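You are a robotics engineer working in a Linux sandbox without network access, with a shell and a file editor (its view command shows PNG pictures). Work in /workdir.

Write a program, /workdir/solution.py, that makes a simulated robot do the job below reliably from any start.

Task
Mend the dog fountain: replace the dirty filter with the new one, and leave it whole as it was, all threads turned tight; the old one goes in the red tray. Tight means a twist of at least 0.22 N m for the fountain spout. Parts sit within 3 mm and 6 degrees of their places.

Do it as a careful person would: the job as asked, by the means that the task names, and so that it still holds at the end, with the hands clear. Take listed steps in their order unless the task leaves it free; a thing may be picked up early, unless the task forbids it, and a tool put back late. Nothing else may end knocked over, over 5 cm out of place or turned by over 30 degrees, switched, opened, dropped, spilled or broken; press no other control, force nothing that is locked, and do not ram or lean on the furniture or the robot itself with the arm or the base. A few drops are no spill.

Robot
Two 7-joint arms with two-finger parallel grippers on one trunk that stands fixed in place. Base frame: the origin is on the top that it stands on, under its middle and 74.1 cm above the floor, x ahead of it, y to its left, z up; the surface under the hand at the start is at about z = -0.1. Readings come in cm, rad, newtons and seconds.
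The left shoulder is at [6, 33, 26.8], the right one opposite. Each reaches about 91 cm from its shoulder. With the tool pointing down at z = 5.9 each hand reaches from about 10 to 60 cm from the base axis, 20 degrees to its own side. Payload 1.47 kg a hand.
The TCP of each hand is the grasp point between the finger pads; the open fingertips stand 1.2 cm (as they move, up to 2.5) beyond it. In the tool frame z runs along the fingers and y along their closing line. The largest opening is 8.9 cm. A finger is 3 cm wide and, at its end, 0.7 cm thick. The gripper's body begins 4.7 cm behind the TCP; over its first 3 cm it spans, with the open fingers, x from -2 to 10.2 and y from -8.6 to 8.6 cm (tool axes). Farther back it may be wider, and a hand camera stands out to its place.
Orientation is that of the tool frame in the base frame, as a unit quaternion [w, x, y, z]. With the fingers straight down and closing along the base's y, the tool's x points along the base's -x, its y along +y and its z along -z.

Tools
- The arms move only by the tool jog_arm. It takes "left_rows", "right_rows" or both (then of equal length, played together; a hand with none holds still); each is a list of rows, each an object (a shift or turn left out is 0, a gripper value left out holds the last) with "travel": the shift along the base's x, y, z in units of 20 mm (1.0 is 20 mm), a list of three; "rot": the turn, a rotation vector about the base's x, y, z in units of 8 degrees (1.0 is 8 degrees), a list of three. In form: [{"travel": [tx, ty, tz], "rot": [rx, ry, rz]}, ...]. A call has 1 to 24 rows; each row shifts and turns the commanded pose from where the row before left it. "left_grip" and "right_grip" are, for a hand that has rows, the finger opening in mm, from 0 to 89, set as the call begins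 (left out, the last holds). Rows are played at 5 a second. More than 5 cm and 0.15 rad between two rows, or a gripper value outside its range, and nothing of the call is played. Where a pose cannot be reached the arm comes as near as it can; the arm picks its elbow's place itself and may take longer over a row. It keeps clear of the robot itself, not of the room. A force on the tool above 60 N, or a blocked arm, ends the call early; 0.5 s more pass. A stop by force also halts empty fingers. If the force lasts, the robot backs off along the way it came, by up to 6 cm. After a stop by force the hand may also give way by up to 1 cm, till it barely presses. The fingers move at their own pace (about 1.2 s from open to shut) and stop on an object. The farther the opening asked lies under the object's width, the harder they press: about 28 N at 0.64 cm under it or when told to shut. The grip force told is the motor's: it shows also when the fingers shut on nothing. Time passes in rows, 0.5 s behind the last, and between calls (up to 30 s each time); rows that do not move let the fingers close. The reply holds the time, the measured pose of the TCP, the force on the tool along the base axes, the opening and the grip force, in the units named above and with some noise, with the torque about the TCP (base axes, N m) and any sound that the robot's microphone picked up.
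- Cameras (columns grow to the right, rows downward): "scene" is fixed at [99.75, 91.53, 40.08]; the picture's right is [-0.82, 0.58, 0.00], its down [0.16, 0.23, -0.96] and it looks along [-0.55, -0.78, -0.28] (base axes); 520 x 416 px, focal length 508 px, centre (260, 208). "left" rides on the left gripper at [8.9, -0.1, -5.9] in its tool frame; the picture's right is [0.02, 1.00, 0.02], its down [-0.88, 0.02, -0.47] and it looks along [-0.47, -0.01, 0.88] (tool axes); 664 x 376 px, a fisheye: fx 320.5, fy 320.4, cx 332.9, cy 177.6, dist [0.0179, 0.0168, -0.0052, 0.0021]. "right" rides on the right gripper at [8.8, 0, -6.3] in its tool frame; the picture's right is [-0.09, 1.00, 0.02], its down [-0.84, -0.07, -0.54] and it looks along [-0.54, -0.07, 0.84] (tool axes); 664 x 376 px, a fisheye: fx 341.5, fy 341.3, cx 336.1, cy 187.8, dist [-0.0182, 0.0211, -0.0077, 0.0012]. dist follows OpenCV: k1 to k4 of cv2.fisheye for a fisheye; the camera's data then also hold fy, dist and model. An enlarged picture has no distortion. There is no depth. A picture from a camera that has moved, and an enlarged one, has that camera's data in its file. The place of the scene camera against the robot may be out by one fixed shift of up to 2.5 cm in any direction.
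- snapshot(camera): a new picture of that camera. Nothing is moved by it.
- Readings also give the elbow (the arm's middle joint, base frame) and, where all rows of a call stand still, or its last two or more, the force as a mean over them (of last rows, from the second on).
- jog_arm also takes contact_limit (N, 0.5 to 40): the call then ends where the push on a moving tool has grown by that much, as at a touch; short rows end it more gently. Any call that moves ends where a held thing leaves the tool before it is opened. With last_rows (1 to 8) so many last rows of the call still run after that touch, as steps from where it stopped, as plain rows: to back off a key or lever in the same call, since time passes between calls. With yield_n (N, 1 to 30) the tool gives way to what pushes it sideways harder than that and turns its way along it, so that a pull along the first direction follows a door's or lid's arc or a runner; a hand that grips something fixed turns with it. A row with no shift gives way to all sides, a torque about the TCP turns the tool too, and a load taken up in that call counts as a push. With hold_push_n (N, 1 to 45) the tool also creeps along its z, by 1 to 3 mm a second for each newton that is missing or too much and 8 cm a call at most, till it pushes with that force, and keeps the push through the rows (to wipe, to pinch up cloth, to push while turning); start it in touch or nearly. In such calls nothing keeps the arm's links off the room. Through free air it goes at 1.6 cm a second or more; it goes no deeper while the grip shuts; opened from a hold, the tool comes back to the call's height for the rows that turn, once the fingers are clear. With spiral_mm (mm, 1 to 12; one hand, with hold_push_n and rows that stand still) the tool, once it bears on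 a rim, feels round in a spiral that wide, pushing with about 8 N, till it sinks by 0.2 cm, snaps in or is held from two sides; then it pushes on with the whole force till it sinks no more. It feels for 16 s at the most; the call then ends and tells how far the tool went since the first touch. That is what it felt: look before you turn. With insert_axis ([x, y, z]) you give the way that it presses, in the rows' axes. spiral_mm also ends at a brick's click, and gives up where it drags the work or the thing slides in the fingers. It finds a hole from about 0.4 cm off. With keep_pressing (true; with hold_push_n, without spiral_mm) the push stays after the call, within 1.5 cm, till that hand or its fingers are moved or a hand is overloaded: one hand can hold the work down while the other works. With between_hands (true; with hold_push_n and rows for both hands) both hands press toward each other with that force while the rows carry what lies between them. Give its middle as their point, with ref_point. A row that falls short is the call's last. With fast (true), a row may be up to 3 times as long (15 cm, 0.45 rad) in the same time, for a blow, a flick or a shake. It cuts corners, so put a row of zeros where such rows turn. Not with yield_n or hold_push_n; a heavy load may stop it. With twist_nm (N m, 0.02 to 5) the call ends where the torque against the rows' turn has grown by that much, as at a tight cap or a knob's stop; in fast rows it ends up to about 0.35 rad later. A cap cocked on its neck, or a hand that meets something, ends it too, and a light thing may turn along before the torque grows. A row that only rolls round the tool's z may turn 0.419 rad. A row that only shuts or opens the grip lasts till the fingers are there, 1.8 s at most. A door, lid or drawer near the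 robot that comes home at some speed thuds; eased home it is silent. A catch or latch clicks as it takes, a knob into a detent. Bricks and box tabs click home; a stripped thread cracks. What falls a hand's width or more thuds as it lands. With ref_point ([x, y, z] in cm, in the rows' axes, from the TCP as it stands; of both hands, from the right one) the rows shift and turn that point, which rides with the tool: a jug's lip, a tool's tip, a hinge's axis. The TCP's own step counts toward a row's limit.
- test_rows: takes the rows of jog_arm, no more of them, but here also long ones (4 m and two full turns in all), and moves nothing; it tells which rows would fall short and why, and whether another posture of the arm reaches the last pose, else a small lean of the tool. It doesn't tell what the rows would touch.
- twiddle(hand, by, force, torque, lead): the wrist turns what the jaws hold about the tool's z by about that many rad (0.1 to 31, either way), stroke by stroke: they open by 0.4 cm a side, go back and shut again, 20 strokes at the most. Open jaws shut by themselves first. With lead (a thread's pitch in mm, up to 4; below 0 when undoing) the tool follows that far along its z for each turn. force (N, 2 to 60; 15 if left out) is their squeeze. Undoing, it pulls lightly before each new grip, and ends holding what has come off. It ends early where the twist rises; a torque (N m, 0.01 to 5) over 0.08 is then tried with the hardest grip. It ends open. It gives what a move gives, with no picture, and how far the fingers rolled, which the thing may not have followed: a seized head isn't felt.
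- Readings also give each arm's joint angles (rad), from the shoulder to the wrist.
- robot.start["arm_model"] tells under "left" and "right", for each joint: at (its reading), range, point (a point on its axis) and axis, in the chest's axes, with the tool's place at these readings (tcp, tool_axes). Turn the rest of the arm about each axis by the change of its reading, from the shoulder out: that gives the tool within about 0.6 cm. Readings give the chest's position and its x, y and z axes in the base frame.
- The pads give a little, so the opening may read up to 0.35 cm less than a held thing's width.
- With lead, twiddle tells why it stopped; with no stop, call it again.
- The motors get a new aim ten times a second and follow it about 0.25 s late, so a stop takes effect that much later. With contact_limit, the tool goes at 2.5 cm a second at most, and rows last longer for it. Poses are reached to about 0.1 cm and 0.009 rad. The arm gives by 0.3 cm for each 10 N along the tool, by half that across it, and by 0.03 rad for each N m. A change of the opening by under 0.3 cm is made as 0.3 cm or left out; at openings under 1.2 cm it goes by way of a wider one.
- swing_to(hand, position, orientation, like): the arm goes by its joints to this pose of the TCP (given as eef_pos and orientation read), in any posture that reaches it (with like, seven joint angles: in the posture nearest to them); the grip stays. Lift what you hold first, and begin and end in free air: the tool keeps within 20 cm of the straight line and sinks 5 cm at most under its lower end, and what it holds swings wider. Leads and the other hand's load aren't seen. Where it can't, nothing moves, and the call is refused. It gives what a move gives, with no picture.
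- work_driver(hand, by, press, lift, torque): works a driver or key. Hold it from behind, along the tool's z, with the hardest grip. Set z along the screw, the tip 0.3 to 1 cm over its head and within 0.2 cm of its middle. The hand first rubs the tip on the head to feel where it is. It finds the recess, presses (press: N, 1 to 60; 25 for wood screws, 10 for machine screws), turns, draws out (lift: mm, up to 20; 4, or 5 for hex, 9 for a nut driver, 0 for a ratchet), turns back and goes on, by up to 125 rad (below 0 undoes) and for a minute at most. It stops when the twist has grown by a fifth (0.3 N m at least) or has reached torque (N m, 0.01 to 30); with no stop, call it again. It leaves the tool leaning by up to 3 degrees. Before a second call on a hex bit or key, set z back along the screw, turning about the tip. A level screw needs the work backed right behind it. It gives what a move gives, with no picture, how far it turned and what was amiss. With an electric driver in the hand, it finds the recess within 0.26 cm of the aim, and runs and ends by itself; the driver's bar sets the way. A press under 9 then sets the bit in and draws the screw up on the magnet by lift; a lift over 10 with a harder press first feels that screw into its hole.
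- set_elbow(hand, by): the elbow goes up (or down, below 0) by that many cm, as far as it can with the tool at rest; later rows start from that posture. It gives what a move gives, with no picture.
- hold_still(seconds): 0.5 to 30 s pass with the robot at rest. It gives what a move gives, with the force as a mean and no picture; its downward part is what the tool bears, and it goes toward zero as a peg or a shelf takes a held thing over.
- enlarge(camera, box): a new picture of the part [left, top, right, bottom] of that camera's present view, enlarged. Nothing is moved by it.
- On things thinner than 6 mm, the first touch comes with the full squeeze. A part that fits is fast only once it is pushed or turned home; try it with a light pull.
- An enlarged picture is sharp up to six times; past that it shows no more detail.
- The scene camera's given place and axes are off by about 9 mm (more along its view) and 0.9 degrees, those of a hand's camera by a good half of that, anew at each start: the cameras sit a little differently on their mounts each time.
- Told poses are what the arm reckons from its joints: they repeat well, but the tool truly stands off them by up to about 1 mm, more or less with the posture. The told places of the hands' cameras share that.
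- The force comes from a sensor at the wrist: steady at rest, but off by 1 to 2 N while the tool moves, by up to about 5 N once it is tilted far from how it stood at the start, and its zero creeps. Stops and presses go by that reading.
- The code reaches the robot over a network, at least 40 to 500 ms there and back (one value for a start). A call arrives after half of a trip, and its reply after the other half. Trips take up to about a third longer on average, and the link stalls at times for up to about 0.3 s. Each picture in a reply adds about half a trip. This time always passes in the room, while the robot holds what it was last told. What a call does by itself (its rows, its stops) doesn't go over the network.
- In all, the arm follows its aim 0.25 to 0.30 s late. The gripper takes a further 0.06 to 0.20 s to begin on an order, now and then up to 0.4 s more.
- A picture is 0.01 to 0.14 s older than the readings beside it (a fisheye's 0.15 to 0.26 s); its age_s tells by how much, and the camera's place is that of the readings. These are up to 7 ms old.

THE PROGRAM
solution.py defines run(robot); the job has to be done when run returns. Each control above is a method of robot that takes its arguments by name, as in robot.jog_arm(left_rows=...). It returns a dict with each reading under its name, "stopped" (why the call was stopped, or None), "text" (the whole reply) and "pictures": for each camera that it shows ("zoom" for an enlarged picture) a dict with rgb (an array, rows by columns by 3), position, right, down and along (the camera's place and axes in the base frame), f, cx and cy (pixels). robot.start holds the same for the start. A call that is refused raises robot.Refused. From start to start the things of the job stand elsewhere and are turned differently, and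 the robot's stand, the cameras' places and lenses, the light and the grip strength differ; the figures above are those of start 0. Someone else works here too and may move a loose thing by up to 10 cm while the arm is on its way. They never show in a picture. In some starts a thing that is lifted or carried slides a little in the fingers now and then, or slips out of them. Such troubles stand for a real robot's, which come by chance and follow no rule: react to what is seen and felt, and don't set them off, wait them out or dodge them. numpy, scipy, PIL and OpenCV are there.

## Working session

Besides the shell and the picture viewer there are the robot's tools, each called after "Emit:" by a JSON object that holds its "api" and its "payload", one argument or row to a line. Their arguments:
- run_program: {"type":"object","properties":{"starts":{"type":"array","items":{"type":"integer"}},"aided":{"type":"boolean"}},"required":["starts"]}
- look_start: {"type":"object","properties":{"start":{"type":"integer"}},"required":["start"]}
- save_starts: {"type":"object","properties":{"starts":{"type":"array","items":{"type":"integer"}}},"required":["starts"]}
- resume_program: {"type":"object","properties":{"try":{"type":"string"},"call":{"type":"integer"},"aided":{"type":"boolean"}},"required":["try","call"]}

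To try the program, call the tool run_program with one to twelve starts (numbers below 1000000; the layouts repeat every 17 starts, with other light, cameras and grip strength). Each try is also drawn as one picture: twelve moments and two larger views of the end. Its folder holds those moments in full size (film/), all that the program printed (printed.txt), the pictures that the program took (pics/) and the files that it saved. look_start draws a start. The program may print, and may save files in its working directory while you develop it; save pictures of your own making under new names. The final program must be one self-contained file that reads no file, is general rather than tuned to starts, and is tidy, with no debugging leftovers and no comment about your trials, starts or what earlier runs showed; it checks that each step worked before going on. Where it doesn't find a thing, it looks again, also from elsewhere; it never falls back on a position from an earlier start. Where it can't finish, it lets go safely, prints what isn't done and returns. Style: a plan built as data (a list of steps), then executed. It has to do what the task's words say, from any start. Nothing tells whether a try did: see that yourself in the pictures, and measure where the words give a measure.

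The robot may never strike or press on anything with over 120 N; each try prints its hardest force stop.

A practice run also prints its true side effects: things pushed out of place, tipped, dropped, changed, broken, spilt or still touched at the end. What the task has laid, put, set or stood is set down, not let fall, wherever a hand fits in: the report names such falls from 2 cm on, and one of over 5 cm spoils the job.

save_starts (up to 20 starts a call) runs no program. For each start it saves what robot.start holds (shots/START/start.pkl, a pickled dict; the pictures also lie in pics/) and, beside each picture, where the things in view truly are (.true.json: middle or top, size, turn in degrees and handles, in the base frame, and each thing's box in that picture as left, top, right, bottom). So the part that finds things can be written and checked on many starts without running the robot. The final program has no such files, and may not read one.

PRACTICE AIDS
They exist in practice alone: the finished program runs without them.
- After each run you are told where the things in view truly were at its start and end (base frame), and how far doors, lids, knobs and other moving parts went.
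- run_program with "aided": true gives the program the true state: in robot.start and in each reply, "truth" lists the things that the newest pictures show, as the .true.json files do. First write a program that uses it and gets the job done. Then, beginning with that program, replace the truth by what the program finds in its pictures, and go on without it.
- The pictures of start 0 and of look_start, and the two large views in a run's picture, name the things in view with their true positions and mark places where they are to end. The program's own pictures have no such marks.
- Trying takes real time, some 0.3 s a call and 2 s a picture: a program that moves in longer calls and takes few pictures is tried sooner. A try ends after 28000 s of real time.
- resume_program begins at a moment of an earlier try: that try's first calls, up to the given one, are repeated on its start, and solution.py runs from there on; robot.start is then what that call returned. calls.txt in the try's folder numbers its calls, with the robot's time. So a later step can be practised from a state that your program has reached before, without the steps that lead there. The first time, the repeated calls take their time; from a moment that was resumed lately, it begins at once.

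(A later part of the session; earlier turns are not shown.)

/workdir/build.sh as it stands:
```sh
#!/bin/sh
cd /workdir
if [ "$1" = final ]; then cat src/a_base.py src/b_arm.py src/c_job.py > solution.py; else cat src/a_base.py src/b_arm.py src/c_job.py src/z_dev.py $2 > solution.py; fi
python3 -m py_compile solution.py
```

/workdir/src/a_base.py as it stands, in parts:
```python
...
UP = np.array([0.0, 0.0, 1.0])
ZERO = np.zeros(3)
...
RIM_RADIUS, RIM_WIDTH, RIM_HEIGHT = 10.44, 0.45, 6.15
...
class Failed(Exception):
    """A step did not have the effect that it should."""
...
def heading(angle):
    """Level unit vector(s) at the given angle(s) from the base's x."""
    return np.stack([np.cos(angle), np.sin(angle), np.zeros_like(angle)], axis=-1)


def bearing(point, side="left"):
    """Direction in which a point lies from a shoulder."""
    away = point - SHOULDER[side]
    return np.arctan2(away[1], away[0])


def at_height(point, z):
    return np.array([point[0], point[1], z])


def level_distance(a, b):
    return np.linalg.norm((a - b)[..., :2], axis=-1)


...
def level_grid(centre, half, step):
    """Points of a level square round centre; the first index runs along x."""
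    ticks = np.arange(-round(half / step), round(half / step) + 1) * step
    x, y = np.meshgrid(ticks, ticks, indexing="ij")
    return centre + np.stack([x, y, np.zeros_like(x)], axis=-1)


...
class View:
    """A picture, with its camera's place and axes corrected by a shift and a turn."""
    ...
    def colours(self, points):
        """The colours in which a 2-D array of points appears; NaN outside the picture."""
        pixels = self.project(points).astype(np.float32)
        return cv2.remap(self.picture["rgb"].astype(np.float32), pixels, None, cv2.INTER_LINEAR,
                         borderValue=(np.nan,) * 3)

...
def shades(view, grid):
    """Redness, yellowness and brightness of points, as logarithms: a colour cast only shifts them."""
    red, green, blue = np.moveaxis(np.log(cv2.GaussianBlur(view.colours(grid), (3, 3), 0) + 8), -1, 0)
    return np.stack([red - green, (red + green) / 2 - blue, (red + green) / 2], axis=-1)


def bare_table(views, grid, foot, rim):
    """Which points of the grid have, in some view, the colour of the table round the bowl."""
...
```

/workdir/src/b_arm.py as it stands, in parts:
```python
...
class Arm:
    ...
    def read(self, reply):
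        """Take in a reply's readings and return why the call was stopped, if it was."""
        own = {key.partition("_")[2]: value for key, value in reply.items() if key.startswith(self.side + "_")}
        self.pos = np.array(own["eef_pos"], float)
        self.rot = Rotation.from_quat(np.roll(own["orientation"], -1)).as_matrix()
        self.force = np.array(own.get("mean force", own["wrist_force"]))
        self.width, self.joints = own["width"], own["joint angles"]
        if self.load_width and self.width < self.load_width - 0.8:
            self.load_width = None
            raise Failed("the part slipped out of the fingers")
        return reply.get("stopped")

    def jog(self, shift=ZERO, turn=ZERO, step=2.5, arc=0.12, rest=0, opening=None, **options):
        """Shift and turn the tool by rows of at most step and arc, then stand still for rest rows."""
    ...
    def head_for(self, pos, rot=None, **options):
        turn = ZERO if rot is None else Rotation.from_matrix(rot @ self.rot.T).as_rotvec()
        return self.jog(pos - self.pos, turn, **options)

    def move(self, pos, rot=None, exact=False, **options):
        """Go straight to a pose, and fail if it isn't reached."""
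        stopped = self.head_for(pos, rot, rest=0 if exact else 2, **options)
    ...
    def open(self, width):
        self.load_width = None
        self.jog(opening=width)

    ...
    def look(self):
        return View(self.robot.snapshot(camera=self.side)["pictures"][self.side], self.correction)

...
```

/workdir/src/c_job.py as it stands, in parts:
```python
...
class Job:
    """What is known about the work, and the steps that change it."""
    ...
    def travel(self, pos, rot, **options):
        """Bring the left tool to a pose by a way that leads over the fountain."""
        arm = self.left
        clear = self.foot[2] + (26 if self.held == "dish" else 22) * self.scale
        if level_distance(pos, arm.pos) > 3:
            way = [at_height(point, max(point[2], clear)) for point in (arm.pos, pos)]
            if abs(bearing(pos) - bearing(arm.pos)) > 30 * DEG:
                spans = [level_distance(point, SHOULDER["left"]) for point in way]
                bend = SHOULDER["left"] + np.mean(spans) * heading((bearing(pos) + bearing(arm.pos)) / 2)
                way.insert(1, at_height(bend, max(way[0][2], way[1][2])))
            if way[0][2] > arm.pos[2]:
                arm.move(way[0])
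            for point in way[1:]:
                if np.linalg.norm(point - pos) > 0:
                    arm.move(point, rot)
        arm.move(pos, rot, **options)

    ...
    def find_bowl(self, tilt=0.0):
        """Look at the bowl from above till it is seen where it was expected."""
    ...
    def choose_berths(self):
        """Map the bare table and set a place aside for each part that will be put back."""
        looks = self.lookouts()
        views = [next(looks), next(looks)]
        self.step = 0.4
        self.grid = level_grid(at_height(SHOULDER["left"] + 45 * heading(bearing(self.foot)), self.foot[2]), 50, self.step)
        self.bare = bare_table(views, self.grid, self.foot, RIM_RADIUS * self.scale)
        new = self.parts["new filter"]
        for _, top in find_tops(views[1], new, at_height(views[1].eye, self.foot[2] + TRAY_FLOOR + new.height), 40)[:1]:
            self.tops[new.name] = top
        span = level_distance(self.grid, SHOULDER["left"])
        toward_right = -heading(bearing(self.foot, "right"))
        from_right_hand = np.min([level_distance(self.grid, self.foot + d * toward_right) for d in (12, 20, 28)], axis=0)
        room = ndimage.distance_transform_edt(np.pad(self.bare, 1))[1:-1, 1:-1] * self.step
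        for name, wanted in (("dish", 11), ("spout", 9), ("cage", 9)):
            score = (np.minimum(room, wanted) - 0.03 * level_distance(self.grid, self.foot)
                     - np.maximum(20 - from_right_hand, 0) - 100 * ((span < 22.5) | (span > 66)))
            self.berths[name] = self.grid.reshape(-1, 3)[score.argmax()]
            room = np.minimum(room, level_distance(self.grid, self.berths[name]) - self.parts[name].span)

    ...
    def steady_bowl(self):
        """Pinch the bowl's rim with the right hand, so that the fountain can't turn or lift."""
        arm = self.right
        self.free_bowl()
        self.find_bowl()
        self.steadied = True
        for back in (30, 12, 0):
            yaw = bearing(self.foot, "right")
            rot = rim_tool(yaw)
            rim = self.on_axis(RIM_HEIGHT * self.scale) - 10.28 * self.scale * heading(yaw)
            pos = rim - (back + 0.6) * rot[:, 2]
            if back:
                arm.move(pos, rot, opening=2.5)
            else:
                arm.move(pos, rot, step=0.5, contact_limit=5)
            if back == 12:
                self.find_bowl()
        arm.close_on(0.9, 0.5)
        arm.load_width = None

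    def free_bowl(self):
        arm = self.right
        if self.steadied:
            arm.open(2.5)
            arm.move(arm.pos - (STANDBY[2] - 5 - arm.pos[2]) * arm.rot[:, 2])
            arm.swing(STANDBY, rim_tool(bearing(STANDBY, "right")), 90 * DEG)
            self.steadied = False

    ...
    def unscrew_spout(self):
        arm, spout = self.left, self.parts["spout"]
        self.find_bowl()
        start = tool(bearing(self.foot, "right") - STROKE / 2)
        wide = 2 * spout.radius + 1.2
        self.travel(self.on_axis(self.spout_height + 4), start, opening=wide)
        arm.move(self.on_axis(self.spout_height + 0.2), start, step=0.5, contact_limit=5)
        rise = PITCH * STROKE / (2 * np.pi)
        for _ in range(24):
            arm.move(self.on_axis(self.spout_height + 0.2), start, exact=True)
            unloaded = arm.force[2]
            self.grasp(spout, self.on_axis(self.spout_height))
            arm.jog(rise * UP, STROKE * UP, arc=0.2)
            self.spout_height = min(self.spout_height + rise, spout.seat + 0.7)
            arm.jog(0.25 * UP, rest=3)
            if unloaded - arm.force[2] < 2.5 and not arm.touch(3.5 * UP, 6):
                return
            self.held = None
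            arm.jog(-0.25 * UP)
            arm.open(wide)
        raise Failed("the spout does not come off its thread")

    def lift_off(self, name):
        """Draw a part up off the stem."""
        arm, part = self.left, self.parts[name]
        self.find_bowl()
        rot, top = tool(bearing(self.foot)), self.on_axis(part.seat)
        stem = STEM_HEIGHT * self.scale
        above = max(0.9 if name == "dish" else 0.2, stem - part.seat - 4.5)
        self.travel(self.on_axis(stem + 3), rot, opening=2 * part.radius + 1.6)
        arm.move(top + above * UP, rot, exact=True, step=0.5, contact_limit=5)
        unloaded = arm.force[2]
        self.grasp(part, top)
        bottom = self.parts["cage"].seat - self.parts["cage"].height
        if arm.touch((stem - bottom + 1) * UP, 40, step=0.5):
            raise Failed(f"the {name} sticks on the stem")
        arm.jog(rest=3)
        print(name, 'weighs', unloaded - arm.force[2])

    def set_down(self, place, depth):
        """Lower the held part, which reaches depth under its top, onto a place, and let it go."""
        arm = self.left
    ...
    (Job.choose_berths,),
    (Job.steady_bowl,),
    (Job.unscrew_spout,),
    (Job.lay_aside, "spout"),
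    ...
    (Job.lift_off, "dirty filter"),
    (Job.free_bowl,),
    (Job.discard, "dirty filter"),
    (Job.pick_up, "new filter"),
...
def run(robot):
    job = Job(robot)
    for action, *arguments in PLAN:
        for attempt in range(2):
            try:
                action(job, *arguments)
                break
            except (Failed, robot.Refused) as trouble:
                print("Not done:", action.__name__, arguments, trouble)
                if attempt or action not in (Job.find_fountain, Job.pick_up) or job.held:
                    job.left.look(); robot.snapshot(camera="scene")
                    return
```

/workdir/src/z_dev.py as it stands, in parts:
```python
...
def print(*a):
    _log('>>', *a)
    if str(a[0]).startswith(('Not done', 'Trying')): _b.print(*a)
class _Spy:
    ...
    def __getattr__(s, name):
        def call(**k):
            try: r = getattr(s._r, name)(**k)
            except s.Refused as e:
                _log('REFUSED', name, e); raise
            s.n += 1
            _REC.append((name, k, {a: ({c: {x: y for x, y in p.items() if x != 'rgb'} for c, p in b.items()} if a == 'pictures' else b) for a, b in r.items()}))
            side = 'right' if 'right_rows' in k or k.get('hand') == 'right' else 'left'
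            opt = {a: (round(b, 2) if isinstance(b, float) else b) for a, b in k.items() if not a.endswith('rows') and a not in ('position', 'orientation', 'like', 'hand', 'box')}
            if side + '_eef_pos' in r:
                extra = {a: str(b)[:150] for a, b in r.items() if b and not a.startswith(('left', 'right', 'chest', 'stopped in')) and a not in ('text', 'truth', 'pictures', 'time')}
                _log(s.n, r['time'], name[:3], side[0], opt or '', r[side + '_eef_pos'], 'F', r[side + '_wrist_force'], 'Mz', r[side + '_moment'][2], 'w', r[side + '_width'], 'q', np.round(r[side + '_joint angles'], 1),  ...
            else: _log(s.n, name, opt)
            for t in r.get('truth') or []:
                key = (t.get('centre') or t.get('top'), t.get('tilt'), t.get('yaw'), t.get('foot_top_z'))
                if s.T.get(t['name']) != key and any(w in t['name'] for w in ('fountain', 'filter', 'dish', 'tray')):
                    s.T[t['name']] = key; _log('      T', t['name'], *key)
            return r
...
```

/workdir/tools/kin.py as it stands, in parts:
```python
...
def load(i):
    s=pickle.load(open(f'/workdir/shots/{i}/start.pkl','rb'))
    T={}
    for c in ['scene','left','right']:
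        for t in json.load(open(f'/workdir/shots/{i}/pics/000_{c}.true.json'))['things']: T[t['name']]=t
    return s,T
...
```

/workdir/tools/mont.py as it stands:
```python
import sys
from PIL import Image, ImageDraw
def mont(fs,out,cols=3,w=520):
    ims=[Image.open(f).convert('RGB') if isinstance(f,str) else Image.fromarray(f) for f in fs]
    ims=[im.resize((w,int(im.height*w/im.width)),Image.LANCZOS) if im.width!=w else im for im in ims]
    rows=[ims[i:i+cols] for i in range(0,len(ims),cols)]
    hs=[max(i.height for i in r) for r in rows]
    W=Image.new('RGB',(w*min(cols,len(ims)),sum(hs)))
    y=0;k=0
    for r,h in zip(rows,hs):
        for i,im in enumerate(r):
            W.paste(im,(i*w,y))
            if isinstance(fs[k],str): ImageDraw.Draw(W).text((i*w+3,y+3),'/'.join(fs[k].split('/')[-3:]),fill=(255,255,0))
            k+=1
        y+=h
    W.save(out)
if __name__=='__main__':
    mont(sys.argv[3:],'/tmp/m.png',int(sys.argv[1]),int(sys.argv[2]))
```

```bash
cd /workdir && python3 - <<'E'
import pickle
R=pickle.load(open('runs/016_start0/rec.pkl','rb'))
for i in (95,96): print(R[i][1]['left_rows'][0],len(R[i][1]['left_rows']),R[i][2]['text'][:700],'\n...',R[i][2]['text'][-500:]); print()
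R=pickle.load(open('runs/016_start1/rec.pkl','rb'))
print(R[109][2]['text'][:300],R[109][2]['text'][-400:])
E
sed -n '/== lay_aside/,/== lift_off/p' runs/016_start1/log.txt | cut -c1-200 | grep -v "T f.*cage\|T d\|T fountain bowl"; cat runs/016_start1/printed.txt; ls runs/016_start0/film
```

```text
{'travel': [-0.33546167166169666, -0.5635599041979126, -0.0009519364663911034], 'rot': [9.401654849522412e-05, -0.0011969050359550211, 0.845161384733337]} 24 time: 202.6
left_eef_pos: [55.78, 25.15, 20.74]
left_orientation: [0.0, 0.426, 0.905, 0.0]
left_wrist_force: [0.9, 1.6, 1.7]
left_moment: [-0.09, 0.12, -0.01]
left_width: 2.96
left_grasp_force: 28.1
left_joint angles: [0.353, 0.134, -0.206, 1.943, 0.031, 1.068, 2.395]
left_elbow: [14.78, 30.9, 55.18]
left hand out of reach, approached as far as the arm can: row 4 (row 4: the arm would meet the other arm; short by 1.3 cm and 0.122 rad)
right_eef_pos: [51.6, 20.88, 6.34]
right_orientation: [-0.122, 0.931, -0.342, 0.042]
right_wrist_force: [-1.2, -2.1, 1.1]
right_moment: [-0.15, 0.01, -0.07]
right_width: 0.65
right_grasp_force: 27.9
right_joint angles: [0.721, 0.833, 0.197, 1.4, -0.215, 0.67, 1 
... rm; short by 1.3 cm and 0.122 rad)
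right_eef_pos: [51.6, 20.88, 6.34]
right_orientation: [-0.122, 0.931, -0.342, 0.042]
right_wrist_force: [-1.2, -2.1, 1.1]
right_moment: [-0.15, 0.01, -0.07]
right_width: 0.65
right_grasp_force: 27.9
right_joint angles: [0.721, 0.833, 0.197, 1.4, -0.215, 0.67, 1.691]
right_elbow: [24.17, -15.59, 42.7]
left joints allow a turn about the tool's z of: [4.014, -0.698]
chest position: [-0.01, -0.0, 26.8]
chest axes: [[1.0, 0.0, 0.0], [0.0, 1.0, 0.0], [0.0, 0.0, 1.0]]

{'travel': [-0.33546167166169666, -0.5635599041979126, -0.0009519364663911034], 'rot': [9.401654849522412e-05, -0.0011969050359550211, 0.845161384733337]} 3 time: 203.7
left_eef_pos: [55.78, 25.15, 20.73]
left_orientation: [0.0, 0.427, 0.904, -0.001]
left_wrist_force: [0.7, 1.8, 2.4]
left_moment: [-0.12, 0.09, -0.02]
left_width: 2.96
left_grasp_force: 27.8
left_joint angles: [0.353, 0.134, -0.206, 1.943, 0.033, 1.068, 2.393]
left_elbow: [14.8, 30.9, 55.1]
left hand out of reach, approached as far as the arm can: row 1 (row 1: the arm would meet the other arm; short by 1.3 cm and 0.122 rad)
right_eef_pos: [51.6, 20.89, 6.34]
right_orientation: [-0.122, 0.931, -0.342, 0.042]
right_wrist_force: [-1.1, -2.4, 1.0]
right_moment: [-0.08, 0.08, -0.04]
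right_width: 0.65
right_grasp_force: 27.5
right_joint angles: [0.721, 0.833, 0.197, 1.4, -0.215, 0.67,  
... rm; short by 1.3 cm and 0.122 rad)
right_eef_pos: [51.6, 20.89, 6.34]
right_orientation: [-0.122, 0.931, -0.342, 0.042]
right_wrist_force: [-1.1, -2.4, 1.0]
right_moment: [-0.08, 0.08, -0.04]
right_width: 0.65
right_grasp_force: 27.5
right_joint angles: [0.721, 0.833, 0.197, 1.4, -0.215, 0.67, 1.691]
right_elbow: [24.17, -15.59, 42.7]
left joints allow a turn about the tool's z of: [4.014, -0.698]
chest position: [-0.01, -0.0, 26.8]
chest axes: [[1.0, 0.0, 0.0], [0.0, 1.0, 0.0], [0.0, 0.0, 1.0]]

time: 219.1
left_eef_pos: [43.4, 20.75, 19.46]
left_orientation: [-0.002, 0.988, -0.156, 0.002]
left_wrist_force: [0.0, 0.3, 0.0]
left_moment: [-0.04, 0.0, 0.01]
left_width: 0.0
left_grasp_force: 22.7
left_joint angles: [0.054, -0.225, 0.253, 2.372, 0.061, 0.984, -0.045]
left_elbow: [4.39, 31.82, 56 84
right_grasp_force: 27.6
right_joint angles: [0.714, 0.374, 0.236, 2.162, -0.213, 0.391, 1.728]
right_elbow: [16.9, -22.01, 52.21]
left joints allow a turn about the tool's z of: [3.142, -3.84]
chest position: [-0.01, -0.01, 26.8]
chest axes: [[1.0, 0.0, 0.0], [0.0, 1.0, 0.0], [0.0, 0.0, 1.0]]
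stopped in row 15 (left hand): the held thing left the tool; the commanded pose is now the measured one
== lay_aside spout
  == set_down
96 186.3 jog l  [43.39, 20.74, 23.02] F [0.0, 0.2, -0.6] Mz 0.0 w 3.44 q [ 0.1 -0.3  0.2  2.3  0.1  1.1  2.3] 
      T fountain spout [43.4, 20.6, 21.2] 0 -35.0 [19.7, 22.8]
97 191.7 jog l  [58.72, 8.12, 22.97] F [0.1, 0.3, -0.6] Mz 0.01 w 3.44 q [ 0.2  0.4  0.3  1.5 -0.1  1.2  0.1] 
      T fountain spout [58.7, 8.1, 21.2] 0 -175.0 [19.7, 22.8]
98 194.0 jog l  [58.74, 8.09, 8.84] F [0.2, 0.2, -0.5] Mz 0.0 w 3.44 q [ 0.2  0.6  0.3  1.7 -0.2  0.9  0.1] 
      T fountain spout [58.7, 8.0, 7.1] 0 -175.0 [5.5, 8.7]
99 198.2 jog l {'contact_limit': 3} [58.82, 8.12, 2.81] F [0.0, 0.2, 0.1] Mz 0.0 w 3.44 q [ 0.2  0.7  0.3  1.7 -0.2  0.8  0.2] {'stopped': "stopped in row 17 (left hand): the force on the tool changed
      T fountain spout [58.8, 8.1, 1.1] 0 -175.0 [-0.5, 2.6]
>> set down spout [ 0.04 -0.02  0.02]
    == let_go
100 199.5 jog l {'left_grip': 50.4} [58.82, 8.12, 2.8] F [-0.1, 0.4, -0.5] Mz 0.0 w 5.05 q [ 0.2  0.7  0.3  1.7 -0.2  0.8  0.2] 
101 201.3 jog l  [58.75, 8.09, 9.83] F [-0.1, 0.4, -0.4] Mz 0.0 w 5.05 q [ 0.2  0.5  0.3  1.7 -0.2  0.9  0.1] 
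== lift_off dish
Not done: lift_off ['dish'] the part slipped out of the fingers
00_0s.png
01_14s.png
02_32s.png
03_44s.png
04_69s.png
05_79s.png
06_102s.png
07_118s.png
08_145s.png
09_162s.png
10_195s.png
11_205s.png
```

View /workdir/runs/016_start0/film.png

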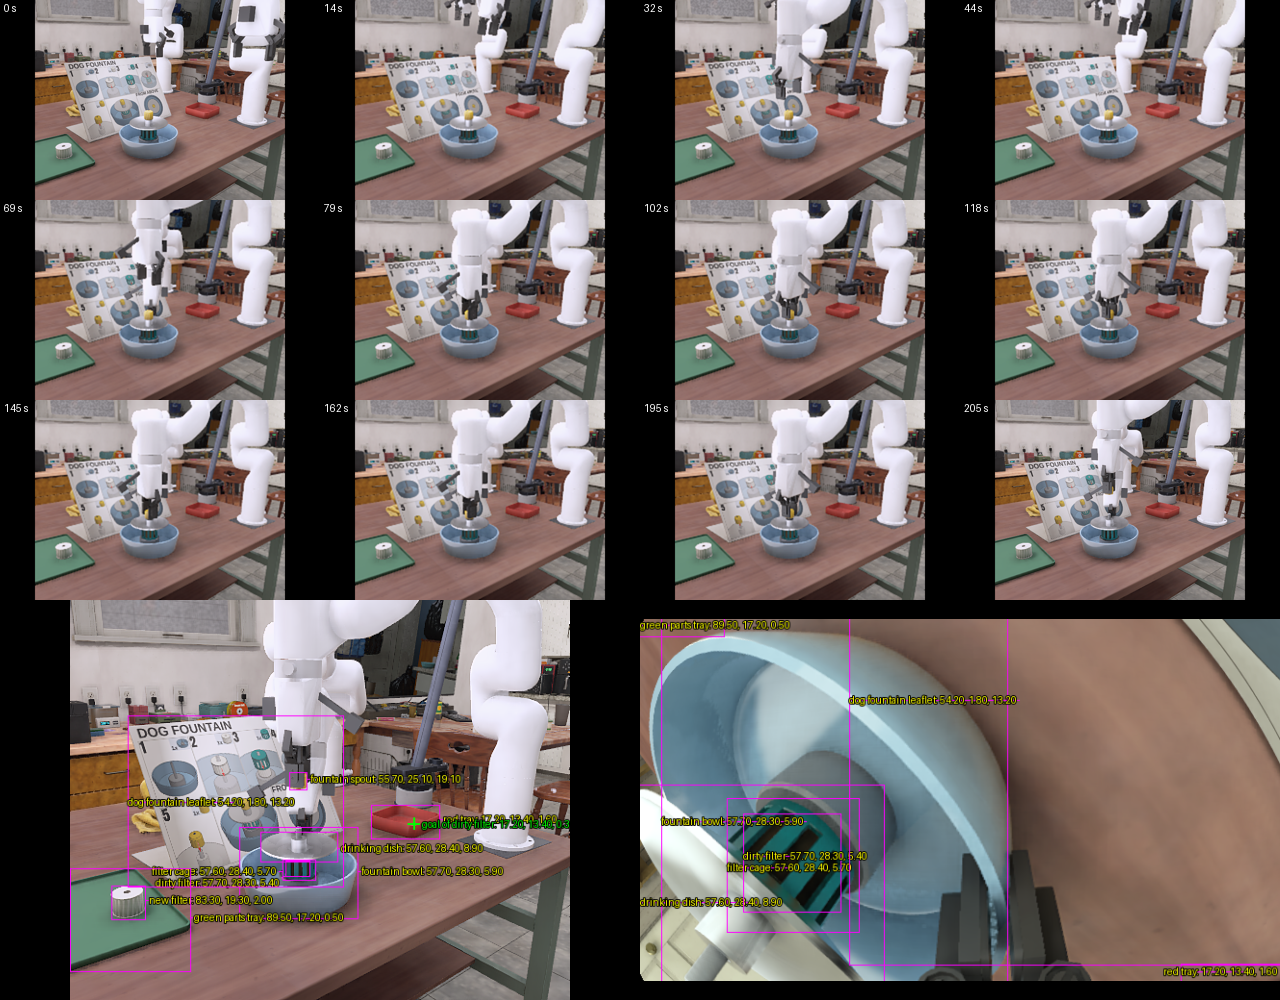

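```bash
cd /workdir && cat > tools/dv.py <<'E'
import sys,pickle,json,re,glob; sys.path[:0]=['/workdir/tools']
from PIL import Image
from mont import mont
exec(''.join(open(f'/workdir/src/{n}.py').read() for n in ('a_base','b_arm','c_job')))
np.set_printoptions(precision=2,suppress=True,linewidth=200)
class Run:
    def __init__(s,name):
        s.d=f'/workdir/runs/{name}' if not name.startswith('/') else name; s.log=open(s.d+'/log.txt').read(); s.R=pickle.load(open(s.d+'/rec.pkl','rb'))
        m=re.findall(r'foot \[(.*?)\] scale (\S+) corr (\[.*\])',s.log)
        if m: s.foot=np.array(m[-1][0].split(),float); s.scale=float(m[-1][1]); s.corr=np.array(eval(m[-1][2]))
        else: s.corr=np.zeros(6)
        s.files=sorted(glob.glob(s.d+'/pics/*.png'))
    def file(s,n): return [f for f in s.files if int(f.split('/')[-1].split('_')[0])==n][0]
    def view(s,n):
        p=dict(list(s.R[n-1][2]['pictures'].values())[0]); p['rgb']=np.array(Image.open(s.file(n)).convert('RGB')); return View(p,s.corr)
    def truth(s,n):
        T={}
        for c in s.R[:n]:
            for t in c[2].get('truth') or []: T[t['name']]=t
        return T
    def pose(s,n):
        r=[c[2] for c in s.R[:n] if 'left_eef_pos' in c[2]][-1]
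        return np.array(r['left_eef_pos']),Rotation.from_quat(np.roll(r['left_orientation'],-1)).as_matrix()
E
ls runs/016_start0/pics | grep png | tr '\n' ' '; sed -n 36,41p runs/016_start0/log.txt | cut -c1-100; cat > /tmp/t3.py <<'E'
exec(open('/workdir/tools/dv.py').read())
r=Run('016_start0'); V=[r.view(23),r.view(25)]; ims=[]
g=level_grid(at_height([48,25],r.foot[2]),50,0.4)
for v in V:
    m=bare_table([v],g,r.foot,10); im=np.nan_to_num(v.colours(g)); ims.append(im.astype(np.uint8)[::-1,::-1]); im[~m]*=0.3; ims.append(im.astype(np.uint8)[::-1,::-1])
    sh=shades(v,g); print([sh[int((x+2)/0.4),int((y+25)/0.4)] for x,y in ((35,30),(40,-2),(74,35),(50,60),(68,5))])
mont(ims,'/tmp/m.png',4,251)
E
python3 /tmp/t3.py
```

```text
000_left.png 000_right.png 000_scene.png 008_left.png 010_zoom.png 011_left.png 014_zoom.png 017_zoom.png 018_left.png 021_zoom.png 024_zoom.png 026_zoom.png 027_left.png 030_left.png 032_left.png 036_left.png 041_left.png 047_left.png 123_left.png 124_scene.png == choose_berths
22 43.8 jog l  [46.63, 22.69, 38.05] F [0.1, -0.2, -0.2] Mz 0.01 w 8.89 q [ 0.8 -0.4 -0.4  2.  -0.2 
23 snapshot {'camera': 'left'}
24 48.0 jog l  [71.95, 16.23, 33.94] F [0.1, -0.1, -0.2] Mz 0.01 w 8.89 q [ 0.6  0.3 -0.5  1.6  0.2 
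25 snapshot {'camera': 'left'}
== steady_bowlTraceback (most recent call last):
  File "/tmp/t3.py", line 2, in <module>
    r=Run('016_start0'); V=[r.view(23),r.view(25)]; ims=[]
                            ~~~~~~^^^^
  File "<string>", line 15, in view
  File "<string>", line 13, in file
IndexError: list index out of range
```

```bash
cd /workdir && python3 - <<'E'
p='tools/dv.py'; s=open(p).read()
s=s.replace("s.files=sorted(glob.glob(s.d+'/pics/*.png'))","s.files=sorted([f for f in glob.glob(s.d+'/pics/*.png') if '/000_' not in f],key=lambda f:int(f.split('/')[-1].split('_')[0])); s.shots=[i+1 for i,c in enumerate(s.R) if c[2].get('pictures')]; s.files=s.files[-len(s.shots):]")
s=s.replace("return [f for f in s.files if int(f.split('/')[-1].split('_')[0])==n][0]","return s.files[s.shots.index(n)]")
open(p,'w').write(s)
E
python3 /tmp/t3.py
```

```text
[array([0.36, 0.31, 4.87], dtype=float32), array([0.11, 0.1 , 4.91], dtype=float32), array([nan, nan, nan], dtype=float32), array([0.12, 0.17, 4.7 ], dtype=float32), array([nan, nan, nan], dtype=float32)]
[array([nan, nan, nan], dtype=float32), array([nan, nan, nan], dtype=float32), array([0.4 , 0.31, 4.82], dtype=float32), array([nan, nan, nan], dtype=float32), array([0.11, 0.11, 5.25], dtype=float32)]
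```

View /tmp/m.png

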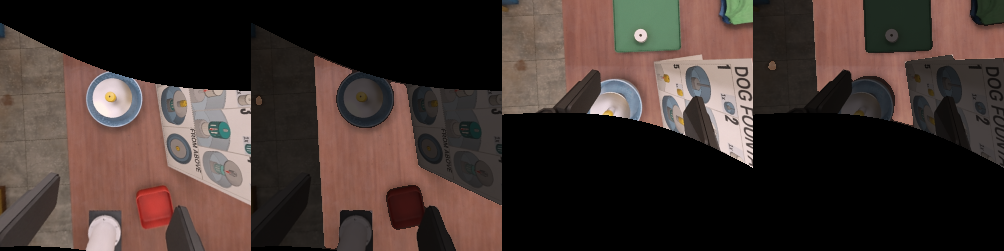

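```bash
cd /workdir && python3 - <<'E'
p='src/b_arm.py'; s=open(p).read()
s=s.replace('''        return reply.get("stopped")
''','''        if "out of reach" in reply.get("text", ""):
            raise Failed(f"the {self.side} hand can't get to its place")
        return reply.get("stopped")
''')
s=s.replace('''        turn = ZERO if rot is None else Rotation.from_matrix(rot @ self.rot.T).as_rotvec()
        return self.jog''','''        turn = ZERO if rot is None else Rotation.from_matrix(rot @ self.rot.T).as_rotvec()
        if abs(self.joints[6]) > 1 and abs(self.joints[6] + turn[2] - bearing(pos, self.side) + bearing(self.pos, self.side)) > 3:
            self.jog(turn=-self.joints[6] * UP)  # the short way round would run into the wrist's stop
            turn = Rotation.from_matrix(rot @ self.rot.T).as_rotvec()
        return self.jog''')
open(p,'w').write(s)
p='src/c_job.py'; s=open(p).read()
s=s.replace('''        toward_right = -heading(bearing(self.foot, "right"))
        from_right_hand = np.min([level_distance(self.grid, self.foot + d * toward_right) for d in (12, 20, 28)], axis=0)
        room = ndimage.distance_transform_edt(np.pad(self.bare, 1))[1:-1, 1:-1] * self.step
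''','''        way = level_distance(self.grid, self.foot)
        pinch = self.foot - RIM_RADIUS * self.scale * heading(bearing(self.foot, "right"))
        room = ndimage.distance_transform_edt(np.pad(self.bare, 1))[1:-1, 1:-1] * self.step
        room = np.minimum(room, level_distance(self.grid, pinch) - 4)
''')
s=s.replace('''            score = (np.minimum(room, wanted) - 0.03 * level_distance(self.grid, self.foot)
                     - np.maximum(20 - from_right_hand, 0) - 100 * ((span < 22.5) | (span > 66)))
''','''            score = np.minimum(room, wanted) - 0.05 * way - 100 * ((span < 22.5) | (span > 66) | (way > 36))
''')
s=s.replace('''    (Job.steady_bowl,),
    (Job.unscrew_spout,),''','''    (Job.unscrew_spout,),''').replace('''    (Job.free_bowl,),
    (Job.discard''','''    (Job.discard''')
s=s.replace('''        arm, spout = self.left, self.parts["spout"]
        self.find_bowl()
''','''        arm, spout = self.left, self.parts["spout"]
        self.steady_bowl()
''').replace('''6):
                return
''','''6):
                return self.free_bowl()
''').replace('''        arm, part = self.left, self.parts[name]
        self.find_bowl()
''','''        arm, part = self.left, self.parts[name]
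        self.steady_bowl()
''').replace('''unloaded - arm.force[2])

''','''unloaded - arm.force[2])
        self.free_bowl()

''').replace('''self.foot[2]
        self.find_bowl()
        start''','''self.foot[2]
        start''').replace('''        arm.load_width = None

    def free''','''        arm.load_width = None
        self.find_bowl()

    def free''').replace("* UP, 40, step=0.5)","* UP, 18, step=0.5)")
s=s.replace("for attempt in range(2):","for attempt in range(3):").replace("if attempt or action not in (Job.find_fountain, Job.pick_up) or job.held:","if not job.left.load_width: job.held = None\n                job.left.look()\n                if attempt == 2 or action not in (Job.find_fountain, Job.pick_up, Job.lift_off) or job.held:")
s=s.replace('''job.left.look(); robot''','''robot''')
open(p,'w').write(s)
p='src/z_dev.py'; s=open(p).read()
s=s.replace("""                if s.T.get(t['name']) != key and any(""","""                old = s.T.get(t['name'])
                if (old is None or np.abs(np.subtract(old[0], key[0])).max() > 0.15 or abs((old[1] or 0) - (key[1] or 0)) > 1 or abs((old[2] or 0) - (key[2] or 0)) > 3) and any(""")
open(p,'w').write(s)
E
./build.sh
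```

```text
(no output)
```

Emit:
{"api": "run_program", "payload": {
  "starts": [0,1,2,3],
  "aided": true
}}

```text
start 0: the program ran to its end; ended at 343 s after 162 calls; force stops 0; side effects: fountain bowl is still touched; picture: runs/017_start0/film.png
truly, at the start (base frame, cm): fountain bowl middle [57.9, 28.3, 5.9], turned -166.0 degrees; new filter middle [83.3, 19.3, 2.0], turned -120.0 degrees; filter cage middle [57.9, 28.3, 5.7], turned -166.0 degrees; drinking dish middle [57.9, 28.3, 8.9], turned -166.0 degrees; fountain spout middle [57.9, 28.3, 11.7], turned -113.0 degrees; dirty filter middle [57.9, 28.3, 5.4], turned -166.0 degrees; fountain scrap top [17.2, 13.4, 0.3], turned -168.0 degrees; dog fountain leaflet middle [54.2, 1.8, 13.2], turned -171.0 degrees; red tray middle [17.2, 13.4, 1.6], turned -168.0 degrees; yellow t-shirt middle [61.4, -24.2, 3.1], its own corners (two of the hem, then the upper outer ends) [[60.5, -16.3, 0.1], [61.8, -23.5, 0.1], [51.9, -29.7, 0.0], [68.8, -18.3, 0.0]], the middle of its top edge [59.7, -32.7, 0.4], 20% lying open
truly, at the end (base frame, cm): fountain bowl middle [57.0, 27.3, 5.9], turned -164.0 degrees; new filter middle [83.3, 19.3, 2.0], turned -120.0 degrees; filter cage middle [57.0, 27.3, 5.7], turned -163.0 degrees; drinking dish middle [57.0, 27.3, 8.9], turned -166.0 degrees; fountain spout middle [40.0, 38.5, 1.3], turned 25.0 degrees; dirty filter middle [57.1, 27.3, 5.4], turned -164.0 degrees; fountain scrap top [17.2, 13.4, 0.3], turned -168.0 degrees; dog fountain leaflet middle [54.2, 1.8, 13.2], turned -171.0 degrees; red tray middle [17.2, 13.4, 1.6], turned -168.0 degrees; green parts tray middle [89.5, 17.2, 0.5], turned -177.0 degrees
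Not done: lift_off ['dish'] the part slipped out of the fingers
Not done: lift_off ['dish'] the part slipped out of the fingers
Not done: lift_off ['dish'] the part slipped out of the fingers

start 1: the program ran to its end; ended at 241 s after 124 calls; force stops 0; side effects: fountain bowl is still touched; fountain dish is still touched; picture: runs/017_start1/film.png
truly, at the start (base frame, cm): fountain bowl middle [43.9, 20.5, 6.4], turned 149.0 degrees; new filter middle [72.4, -5.5, 1.9], turned 113.0 degrees; filter cage middle [43.9, 20.5, 6.1], turned 149.0 degrees; drinking dish middle [43.9, 20.5, 9.7], turned 149.0 degrees; fountain spout middle [43.9, 20.5, 12.9], turned 81.0 degrees; dirty filter middle [43.9, 20.5, 5.8], turned 149.0 degrees; fountain scrap top [9.2, 13.8, -0.1], turned -176.0 degrees; dog fountain leaflet middle [33.3, -10.0, 12.8], turned 169.0 degrees
truly, at the end (base frame, cm): fountain bowl middle [42.7, 20.9, 6.4], turned 155.0 degrees; new filter middle [72.4, -5.5, 1.9], turned 113.0 degrees; filter cage middle [42.7, 20.9, 6.1], turned 155.0 degrees; drinking dish middle [42.6, 21.0, 11.6], turned 155.0 degrees; fountain spout middle [58.7, 8.2, 1.1], turned -172.0 degrees; dirty filter middle [42.7, 20.9, 5.8], turned 155.0 degrees; dog fountain leaflet middle [33.3, -10.0, 12.8], turned 169.0 degrees; red tray middle [9.2, 13.8, 1.3], turned -176.0 degrees; green parts tray middle [78.2, -3.5, 0.1], turned 171.0 degrees
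Not done: lift_off ['dish'] the dish sticks on the stem

start 2: the program ran to its end; ended at 371 s after 176 calls; force stops 0; side effects: fountain bowl is still touched; picture: runs/017_start2/film.png
truly, at the start (base frame, cm): fountain bowl middle [45.6, 24.5, 5.9], turned -167.0 degrees; new filter middle [81.6, 3.1, 1.9], turned 139.0 degrees; filter cage middle [45.6, 24.5, 5.6], turned -167.0 degrees; drinking dish middle [45.6, 24.5, 8.9], turned -167.0 degrees; fountain spout middle [45.6, 24.5, 11.5], turned -167.0 degrees; dirty filter middle [45.6, 24.5, 5.3], turned -167.0 degrees; fountain scrap top [17.7, 9.3, 0.2], turned -177.0 degrees; dog fountain leaflet middle [48.5, -7.3, 13.0], turned -178.0 degrees; red tray middle [17.7, 9.3, 1.6], turned -177.0 degrees; yellow t-shirt middle [56.2, -31.4, 3.0], its own corners (two of the hem, then the upper outer ends) [[55.5, -23.5, -0.1], [56.5, -30.7, -0.1], [46.5, -36.6, -0.1], [63.7, -25.7, -0.1]], the middle of its top edge [54.2, -39.8, 0.3], 20% lying open
truly, at the end (base frame, cm): fountain bowl middle [44.6, 24.6, 5.9], turned -161.0 degrees; new filter middle [81.6, 3.1, 1.9], turned 139.0 degrees; filter cage middle [44.6, 24.7, 5.6], turned -167.0 degrees; drinking dish middle [44.5, 24.7, 8.9], turned -161.0 degrees; fountain spout middle [59.1, 11.3, 1.2], turned 174.0 degrees; dirty filter middle [44.6, 24.7, 5.5], turned -161.0 degrees; fountain scrap top [17.7, 9.3, 0.2], turned -177.0 degrees; red tray middle [17.7, 9.3, 1.6], turned -177.0 degrees; dog fountain leaflet middle [48.5, -7.3, 13.0], turned -178.0 degrees; play board middle [61.8, 3.1, -20.8], turned -178.0 degrees
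Not done: lift_off ['dish'] the part slipped out of the fingers
Not done: lift_off ['dish'] the part slipped out of the fingers
Not done: lift_off ['dish'] the part slipped out of the fingers

start 3: the program ran to its end; ended at 250 s after 122 calls; force stops 0; side effects: fountain bowl is still touched; fountain dish is still touched; picture: runs/017_start3/film.png
truly, at the start (base frame, cm): fountain bowl middle [45.9, 24.9, 5.9], turned 132.0 degrees; new filter middle [78.1, -2.7, 1.8], turned -19.0 degrees; filter cage middle [45.9, 24.9, 5.6], turned 132.0 degrees; drinking dish middle [45.9, 24.9, 8.9], turned 132.0 degrees; fountain spout middle [45.9, 24.9, 11.7], turned 6.0 degrees; dirty filter middle [45.9, 24.9, 5.3], turned 132.0 degrees; fountain scrap top [10.3, 13.0, 0.0], turned 167.0 degrees; dog fountain leaflet middle [43.6, -15.2, 12.9], turned 169.0 degrees
truly, at the end (base frame, cm): fountain bowl middle [45.2, 24.9, 5.9], turned 135.0 degrees; new filter middle [78.1, -2.7, 1.8], turned -19.0 degrees; filter cage middle [45.3, 25.0, 7.5], turned 135.0 degrees; drinking dish middle [45.2, 24.9, 10.9], turned 135.0 degrees; fountain spout middle [46.1, 4.5, 1.0], turned 99.0 degrees; dirty filter middle [45.3, 24.9, 5.3], turned 135.0 degrees; fountain scrap top [10.3, 13.0, 0.0], turned 167.0 degrees; red tray middle [10.3, 13.0, 1.3], turned 167.0 degrees; dog fountain leaflet middle [43.6, -15.2, 12.9], turned 169.0 degrees
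Not done: lift_off ['dish'] the dish sticks on the stem
```

```bash
cd /workdir; for i in 0 1 2 3; do echo "#### $i"; grep -A9 "== grasp dish" runs/017_start$i/log.txt | sed 's/ q \[[^]]*\]//' | grep -v "snapshot\|Not done\|==\|^--" | cut -c1-200 | head -14; done
```

```text
#### 0
119 255.2 jog l {'left_grip': 0.0} [57.49, 28.2, 10.98] F [-0.2, -0.4, 0.1] Mz 0.01 w 2.58 
120 258.0 jog l {'contact_limit': 18} [57.57, 28.21, 16.37] F [0.0, -0.1, 0.0] Mz 0.01 w 0.0 {'stopped': 'stopped in row 11 (left hand): the held thing left the tool; the commanded pose is now the mea
122 260.1 jog r {'right_grip': 25.0} [51.27, 20.77, 6.27] F [0.1, -0.3, 0.7] Mz 0.01 w 2.47 
123 263.9 jog r  [46.25, 14.86, 37.11] F [-0.4, 0.0, 0.5] Mz -0.01 w 2.47 
139 297.2 jog l {'left_grip': 0.0} [57.26, 27.86, 11.01] F [-0.1, -0.1, 0.0] Mz 0.0 w 2.58 
140 300.2 jog l {'contact_limit': 18} [57.38, 27.85, 16.56] F [-0.3, -0.1, 0.1] Mz 0.02 w 0.0 {'stopped': 'stopped in row 12 (left hand): the held thing left the tool; the commanded pose is now the me
      T drinking dish [57.1, 27.7, 8.9] 0 -166.0 [7.6, 10.1]
      T dirty filter [57.3, 27.7, 5.4] 0 -164.0 [3.7, 7.1]
159 339.0 jog l {'left_grip': 0.0} [56.98, 27.53, 10.93] F [-0.2, -0.3, 0.3] Mz 0.0 w 2.58 
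160 341.9 jog l {'contact_limit': 18} [57.1, 27.48, 16.4] F [-0.5, -0.2, 0.4] Mz 0.0 w 0.0 {'stopped': 'stopped in row 11 (left hand): the held thing left the tool; the commanded pose is now the measu
      T filter cage [57.1, 27.3, 5.7] 0 -163.0 [3.7, 7.6]
      T drinking dish [57.1, 27.3, 8.9] 0 -166.0 [7.6, 10.1]
      T dirty filter [57.1, 27.3, 5.4] 0 -164.0 [3.7, 7.1]
#### 1
121 237.9 jog l {'left_grip': 0.0} [42.68, 20.96, 11.96] F [0.1, 0.2, -0.2] Mz 0.0 w 3.01 
122 240.1 jog l {'contact_limit': 18} [42.63, 20.97, 13.94] F [0.0, -0.1, -4.8] Mz -0.05 w 3.01 {'stopped': "stopped in row 8 (left hand): the force on the tool changed by as much as was asked; the co
      T drinking dish [42.7, 20.9, 11.6] 4 155.0 [9.6, 13.7]
#### 2
133 285.3 jog l {'left_grip': 0.0} [45.37, 24.53, 11.04] F [0.7, -2.8, 0.0] Mz 0.02 w 2.67 
134 288.2 jog l {'contact_limit': 18} [45.5, 24.6, 16.28] F [-0.1, -0.3, 0.2] Mz 0.0 w 0.0 {'stopped': 'stopped in row 11 (left hand): the held thing left the tool; the commanded pose is now the measu
      T dirty filter [45.1, 24.5, 5.5] 0 -164.0 [3.7, 7.2]
136 290.1 jog r {'right_grip': 25.0} [39.69, 16.25, 6.34] F [0.6, 0.0, -0.3] Mz 0.01 w 2.51 
153 327.2 jog l {'left_grip': 0.0} [45.15, 24.5, 11.06] F [-0.8, -2.5, 0.6] Mz 0.0 w 2.67 
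154 330.0 jog l {'contact_limit': 18} [45.2, 24.5, 16.27] F [0.2, 0.2, 0.0] Mz 0.0 w 0.0 {'stopped': 'stopped in row 11 (left hand): the held thing left the tool; the commanded pose is now the measure
      T filter cage [45.0, 24.6, 5.6] 0 -169.0 [3.6, 7.6]
      T dirty filter [44.9, 24.6, 5.5] 0 -163.0 [3.7, 7.2]
173 367.8 jog l {'left_grip': 0.0} [44.73, 24.7, 10.99] F [0.0, -0.3, 0.3] Mz 0.01 w 2.67 
174 370.4 jog l {'contact_limit': 18} [44.81, 24.67, 16.17] F [0.1, -0.2, 0.3] Mz 0.01 w 0.0 {'stopped': 'stopped in row 11 (left hand): the held thing left the tool; the commanded pose is now the mea
      T drinking dish [44.5, 24.7, 8.9] 0 -161.0 [7.6, 10.1]
#### 3
119 246.9 jog l {'left_grip': 0.0} [45.41, 24.78, 11.11] F [-0.1, 0.0, -0.1] Mz 0.02 w 2.74 
120 249.2 jog l {'contact_limit': 18} [45.3, 24.83, 13.16] F [-0.4, -0.8, -5.3] Mz 0.02 w 2.77 {'stopped': "stopped in row 8 (left hand): the force on the tool changed by as much as was asked; the com
      T fountain bowl [45.2, 24.8, 5.9] 0 135.0 [-0.4, 12.2]
      T filter cage [45.4, 25.0, 7.6] 4 135.0 [5.3, 9.8]
      T drinking dish [45.2, 24.9, 10.9] 4 135.0 [9.1, 12.7]
```

```bash
cd /workdir && python3 - <<'E'
from PIL import Image
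im=Image.open('runs/017_start3/film.png'); im.crop((0,600,1280,1000)).save('/tmp/m.png')
import pickle
R=pickle.load(open('runs/017_start3/rec.pkl','rb'))
for i in (118,119): print(R[i][2]['left_wrist_force'],R[i][2]['right_wrist_force'])
E
ls -l --time-style=full-iso runs/017_start*/film.png runs/017_start0/pics/*.png | awk '{print $7,$9}' | cut -c1-8,19- | head -40
```

```text
[-0.1, 0.0, -0.1] [-0.3, -1.0, 1.4]
[-0.4, -0.8, -5.3] [1.3, 0.3, -1.4]
00:00:00 runs/017_start0/film.png
00:00:00 runs/017_start0/pics/000_left.png
00:00:00 runs/017_start0/pics/000_right.png
00:00:00 runs/017_start0/pics/000_scene.png
00:00:00 runs/017_start0/pics/008_left.png
00:00:00 runs/017_start0/pics/010_zoom.png
00:00:00 runs/017_start0/pics/011_left.png
00:00:00 runs/017_start0/pics/014_zoom.png
00:00:00 runs/017_start0/pics/017_zoom.png
00:00:00 runs/017_start0/pics/018_left.png
00:00:00 runs/017_start0/pics/021_zoom.png
00:00:00 runs/017_start0/pics/024_zoom.png
00:00:00 runs/017_start0/pics/026_zoom.png
00:00:00 runs/017_start0/pics/027_left.png
00:00:00 runs/017_start0/pics/030_left.png
00:00:00 runs/017_start0/pics/032_left.png
00:00:00 runs/017_start0/pics/036_left.png
00:00:00 runs/017_start0/pics/041_left.png
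00:00:00 runs/017_start0/pics/047_left.png
00:00:00 runs/017_start0/pics/133_left.png
00:00:00 runs/017_start0/pics/138_left.png
00:00:00 runs/017_start0/pics/144_left.png
00:00:00 runs/017_start0/pics/150_left.png
00:00:00 runs/017_start0/pics/156_left.png
00:00:00 runs/017_start0/pics/161_left.png
00:00:00 runs/017_start0/pics/167_left.png
00:00:00 runs/017_start0/pics/173_left.png
00:00:00 runs/017_start0/pics/179_left.png
00:00:00 runs/017_start0/pics/183_left.png
00:00:00 runs/017_start0/pics/189_left.png
00:00:00 runs/017_start0/pics/195_left.png
00:00:00 runs/017_start0/pics/196_scene.png
00:00:00 runs/017_start1/film.png
00:00:00 runs/017_start2/film.png
00:00:00 runs/017_start3/film.png
```

View /tmp/m.png

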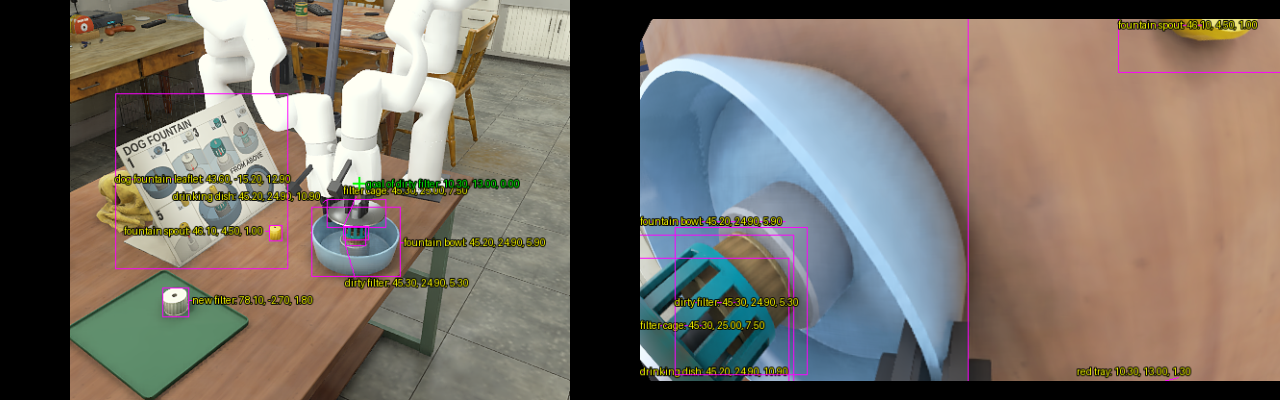

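```bash
cd /workdir && python3 - <<'E'
import pickle
for n,ii in ((3,(118,119)),(1,(120,121))):
    R=pickle.load(open(f'runs/017_start{n}/rec.pkl','rb'))
    for i in ii: print([R[i][2][k] for k in ('left_wrist_force','left_moment','right_wrist_force','right_moment','right_eef_pos','right_width')])
E
```

```text
[[-0.1, 0.0, -0.1], [0.0, -0.03, 0.02], [-0.3, -1.0, 1.4], [-0.25, 0.35, 0.0], [39.65, 16.5, 6.28], 0.65]
[[-0.4, -0.8, -5.3], [0.11, -0.09, 0.02], [1.3, 0.3, -1.4], [-0.14, 0.04, -0.13], [39.6, 16.54, 6.29], 0.65]
[[0.1, 0.2, -0.2], [-0.01, -0.02, 0.0], [0.8, 0.7, 0.7], [-0.38, 0.57, 0.1], [36.99, 11.51, 6.7], 0.78]
[[0.0, -0.1, -4.8], [0.16, -0.07, -0.05], [1.1, -1.0, -0.6], [-0.13, 0.25, 0.03], [36.93, 11.52, 6.7], 0.81]
```

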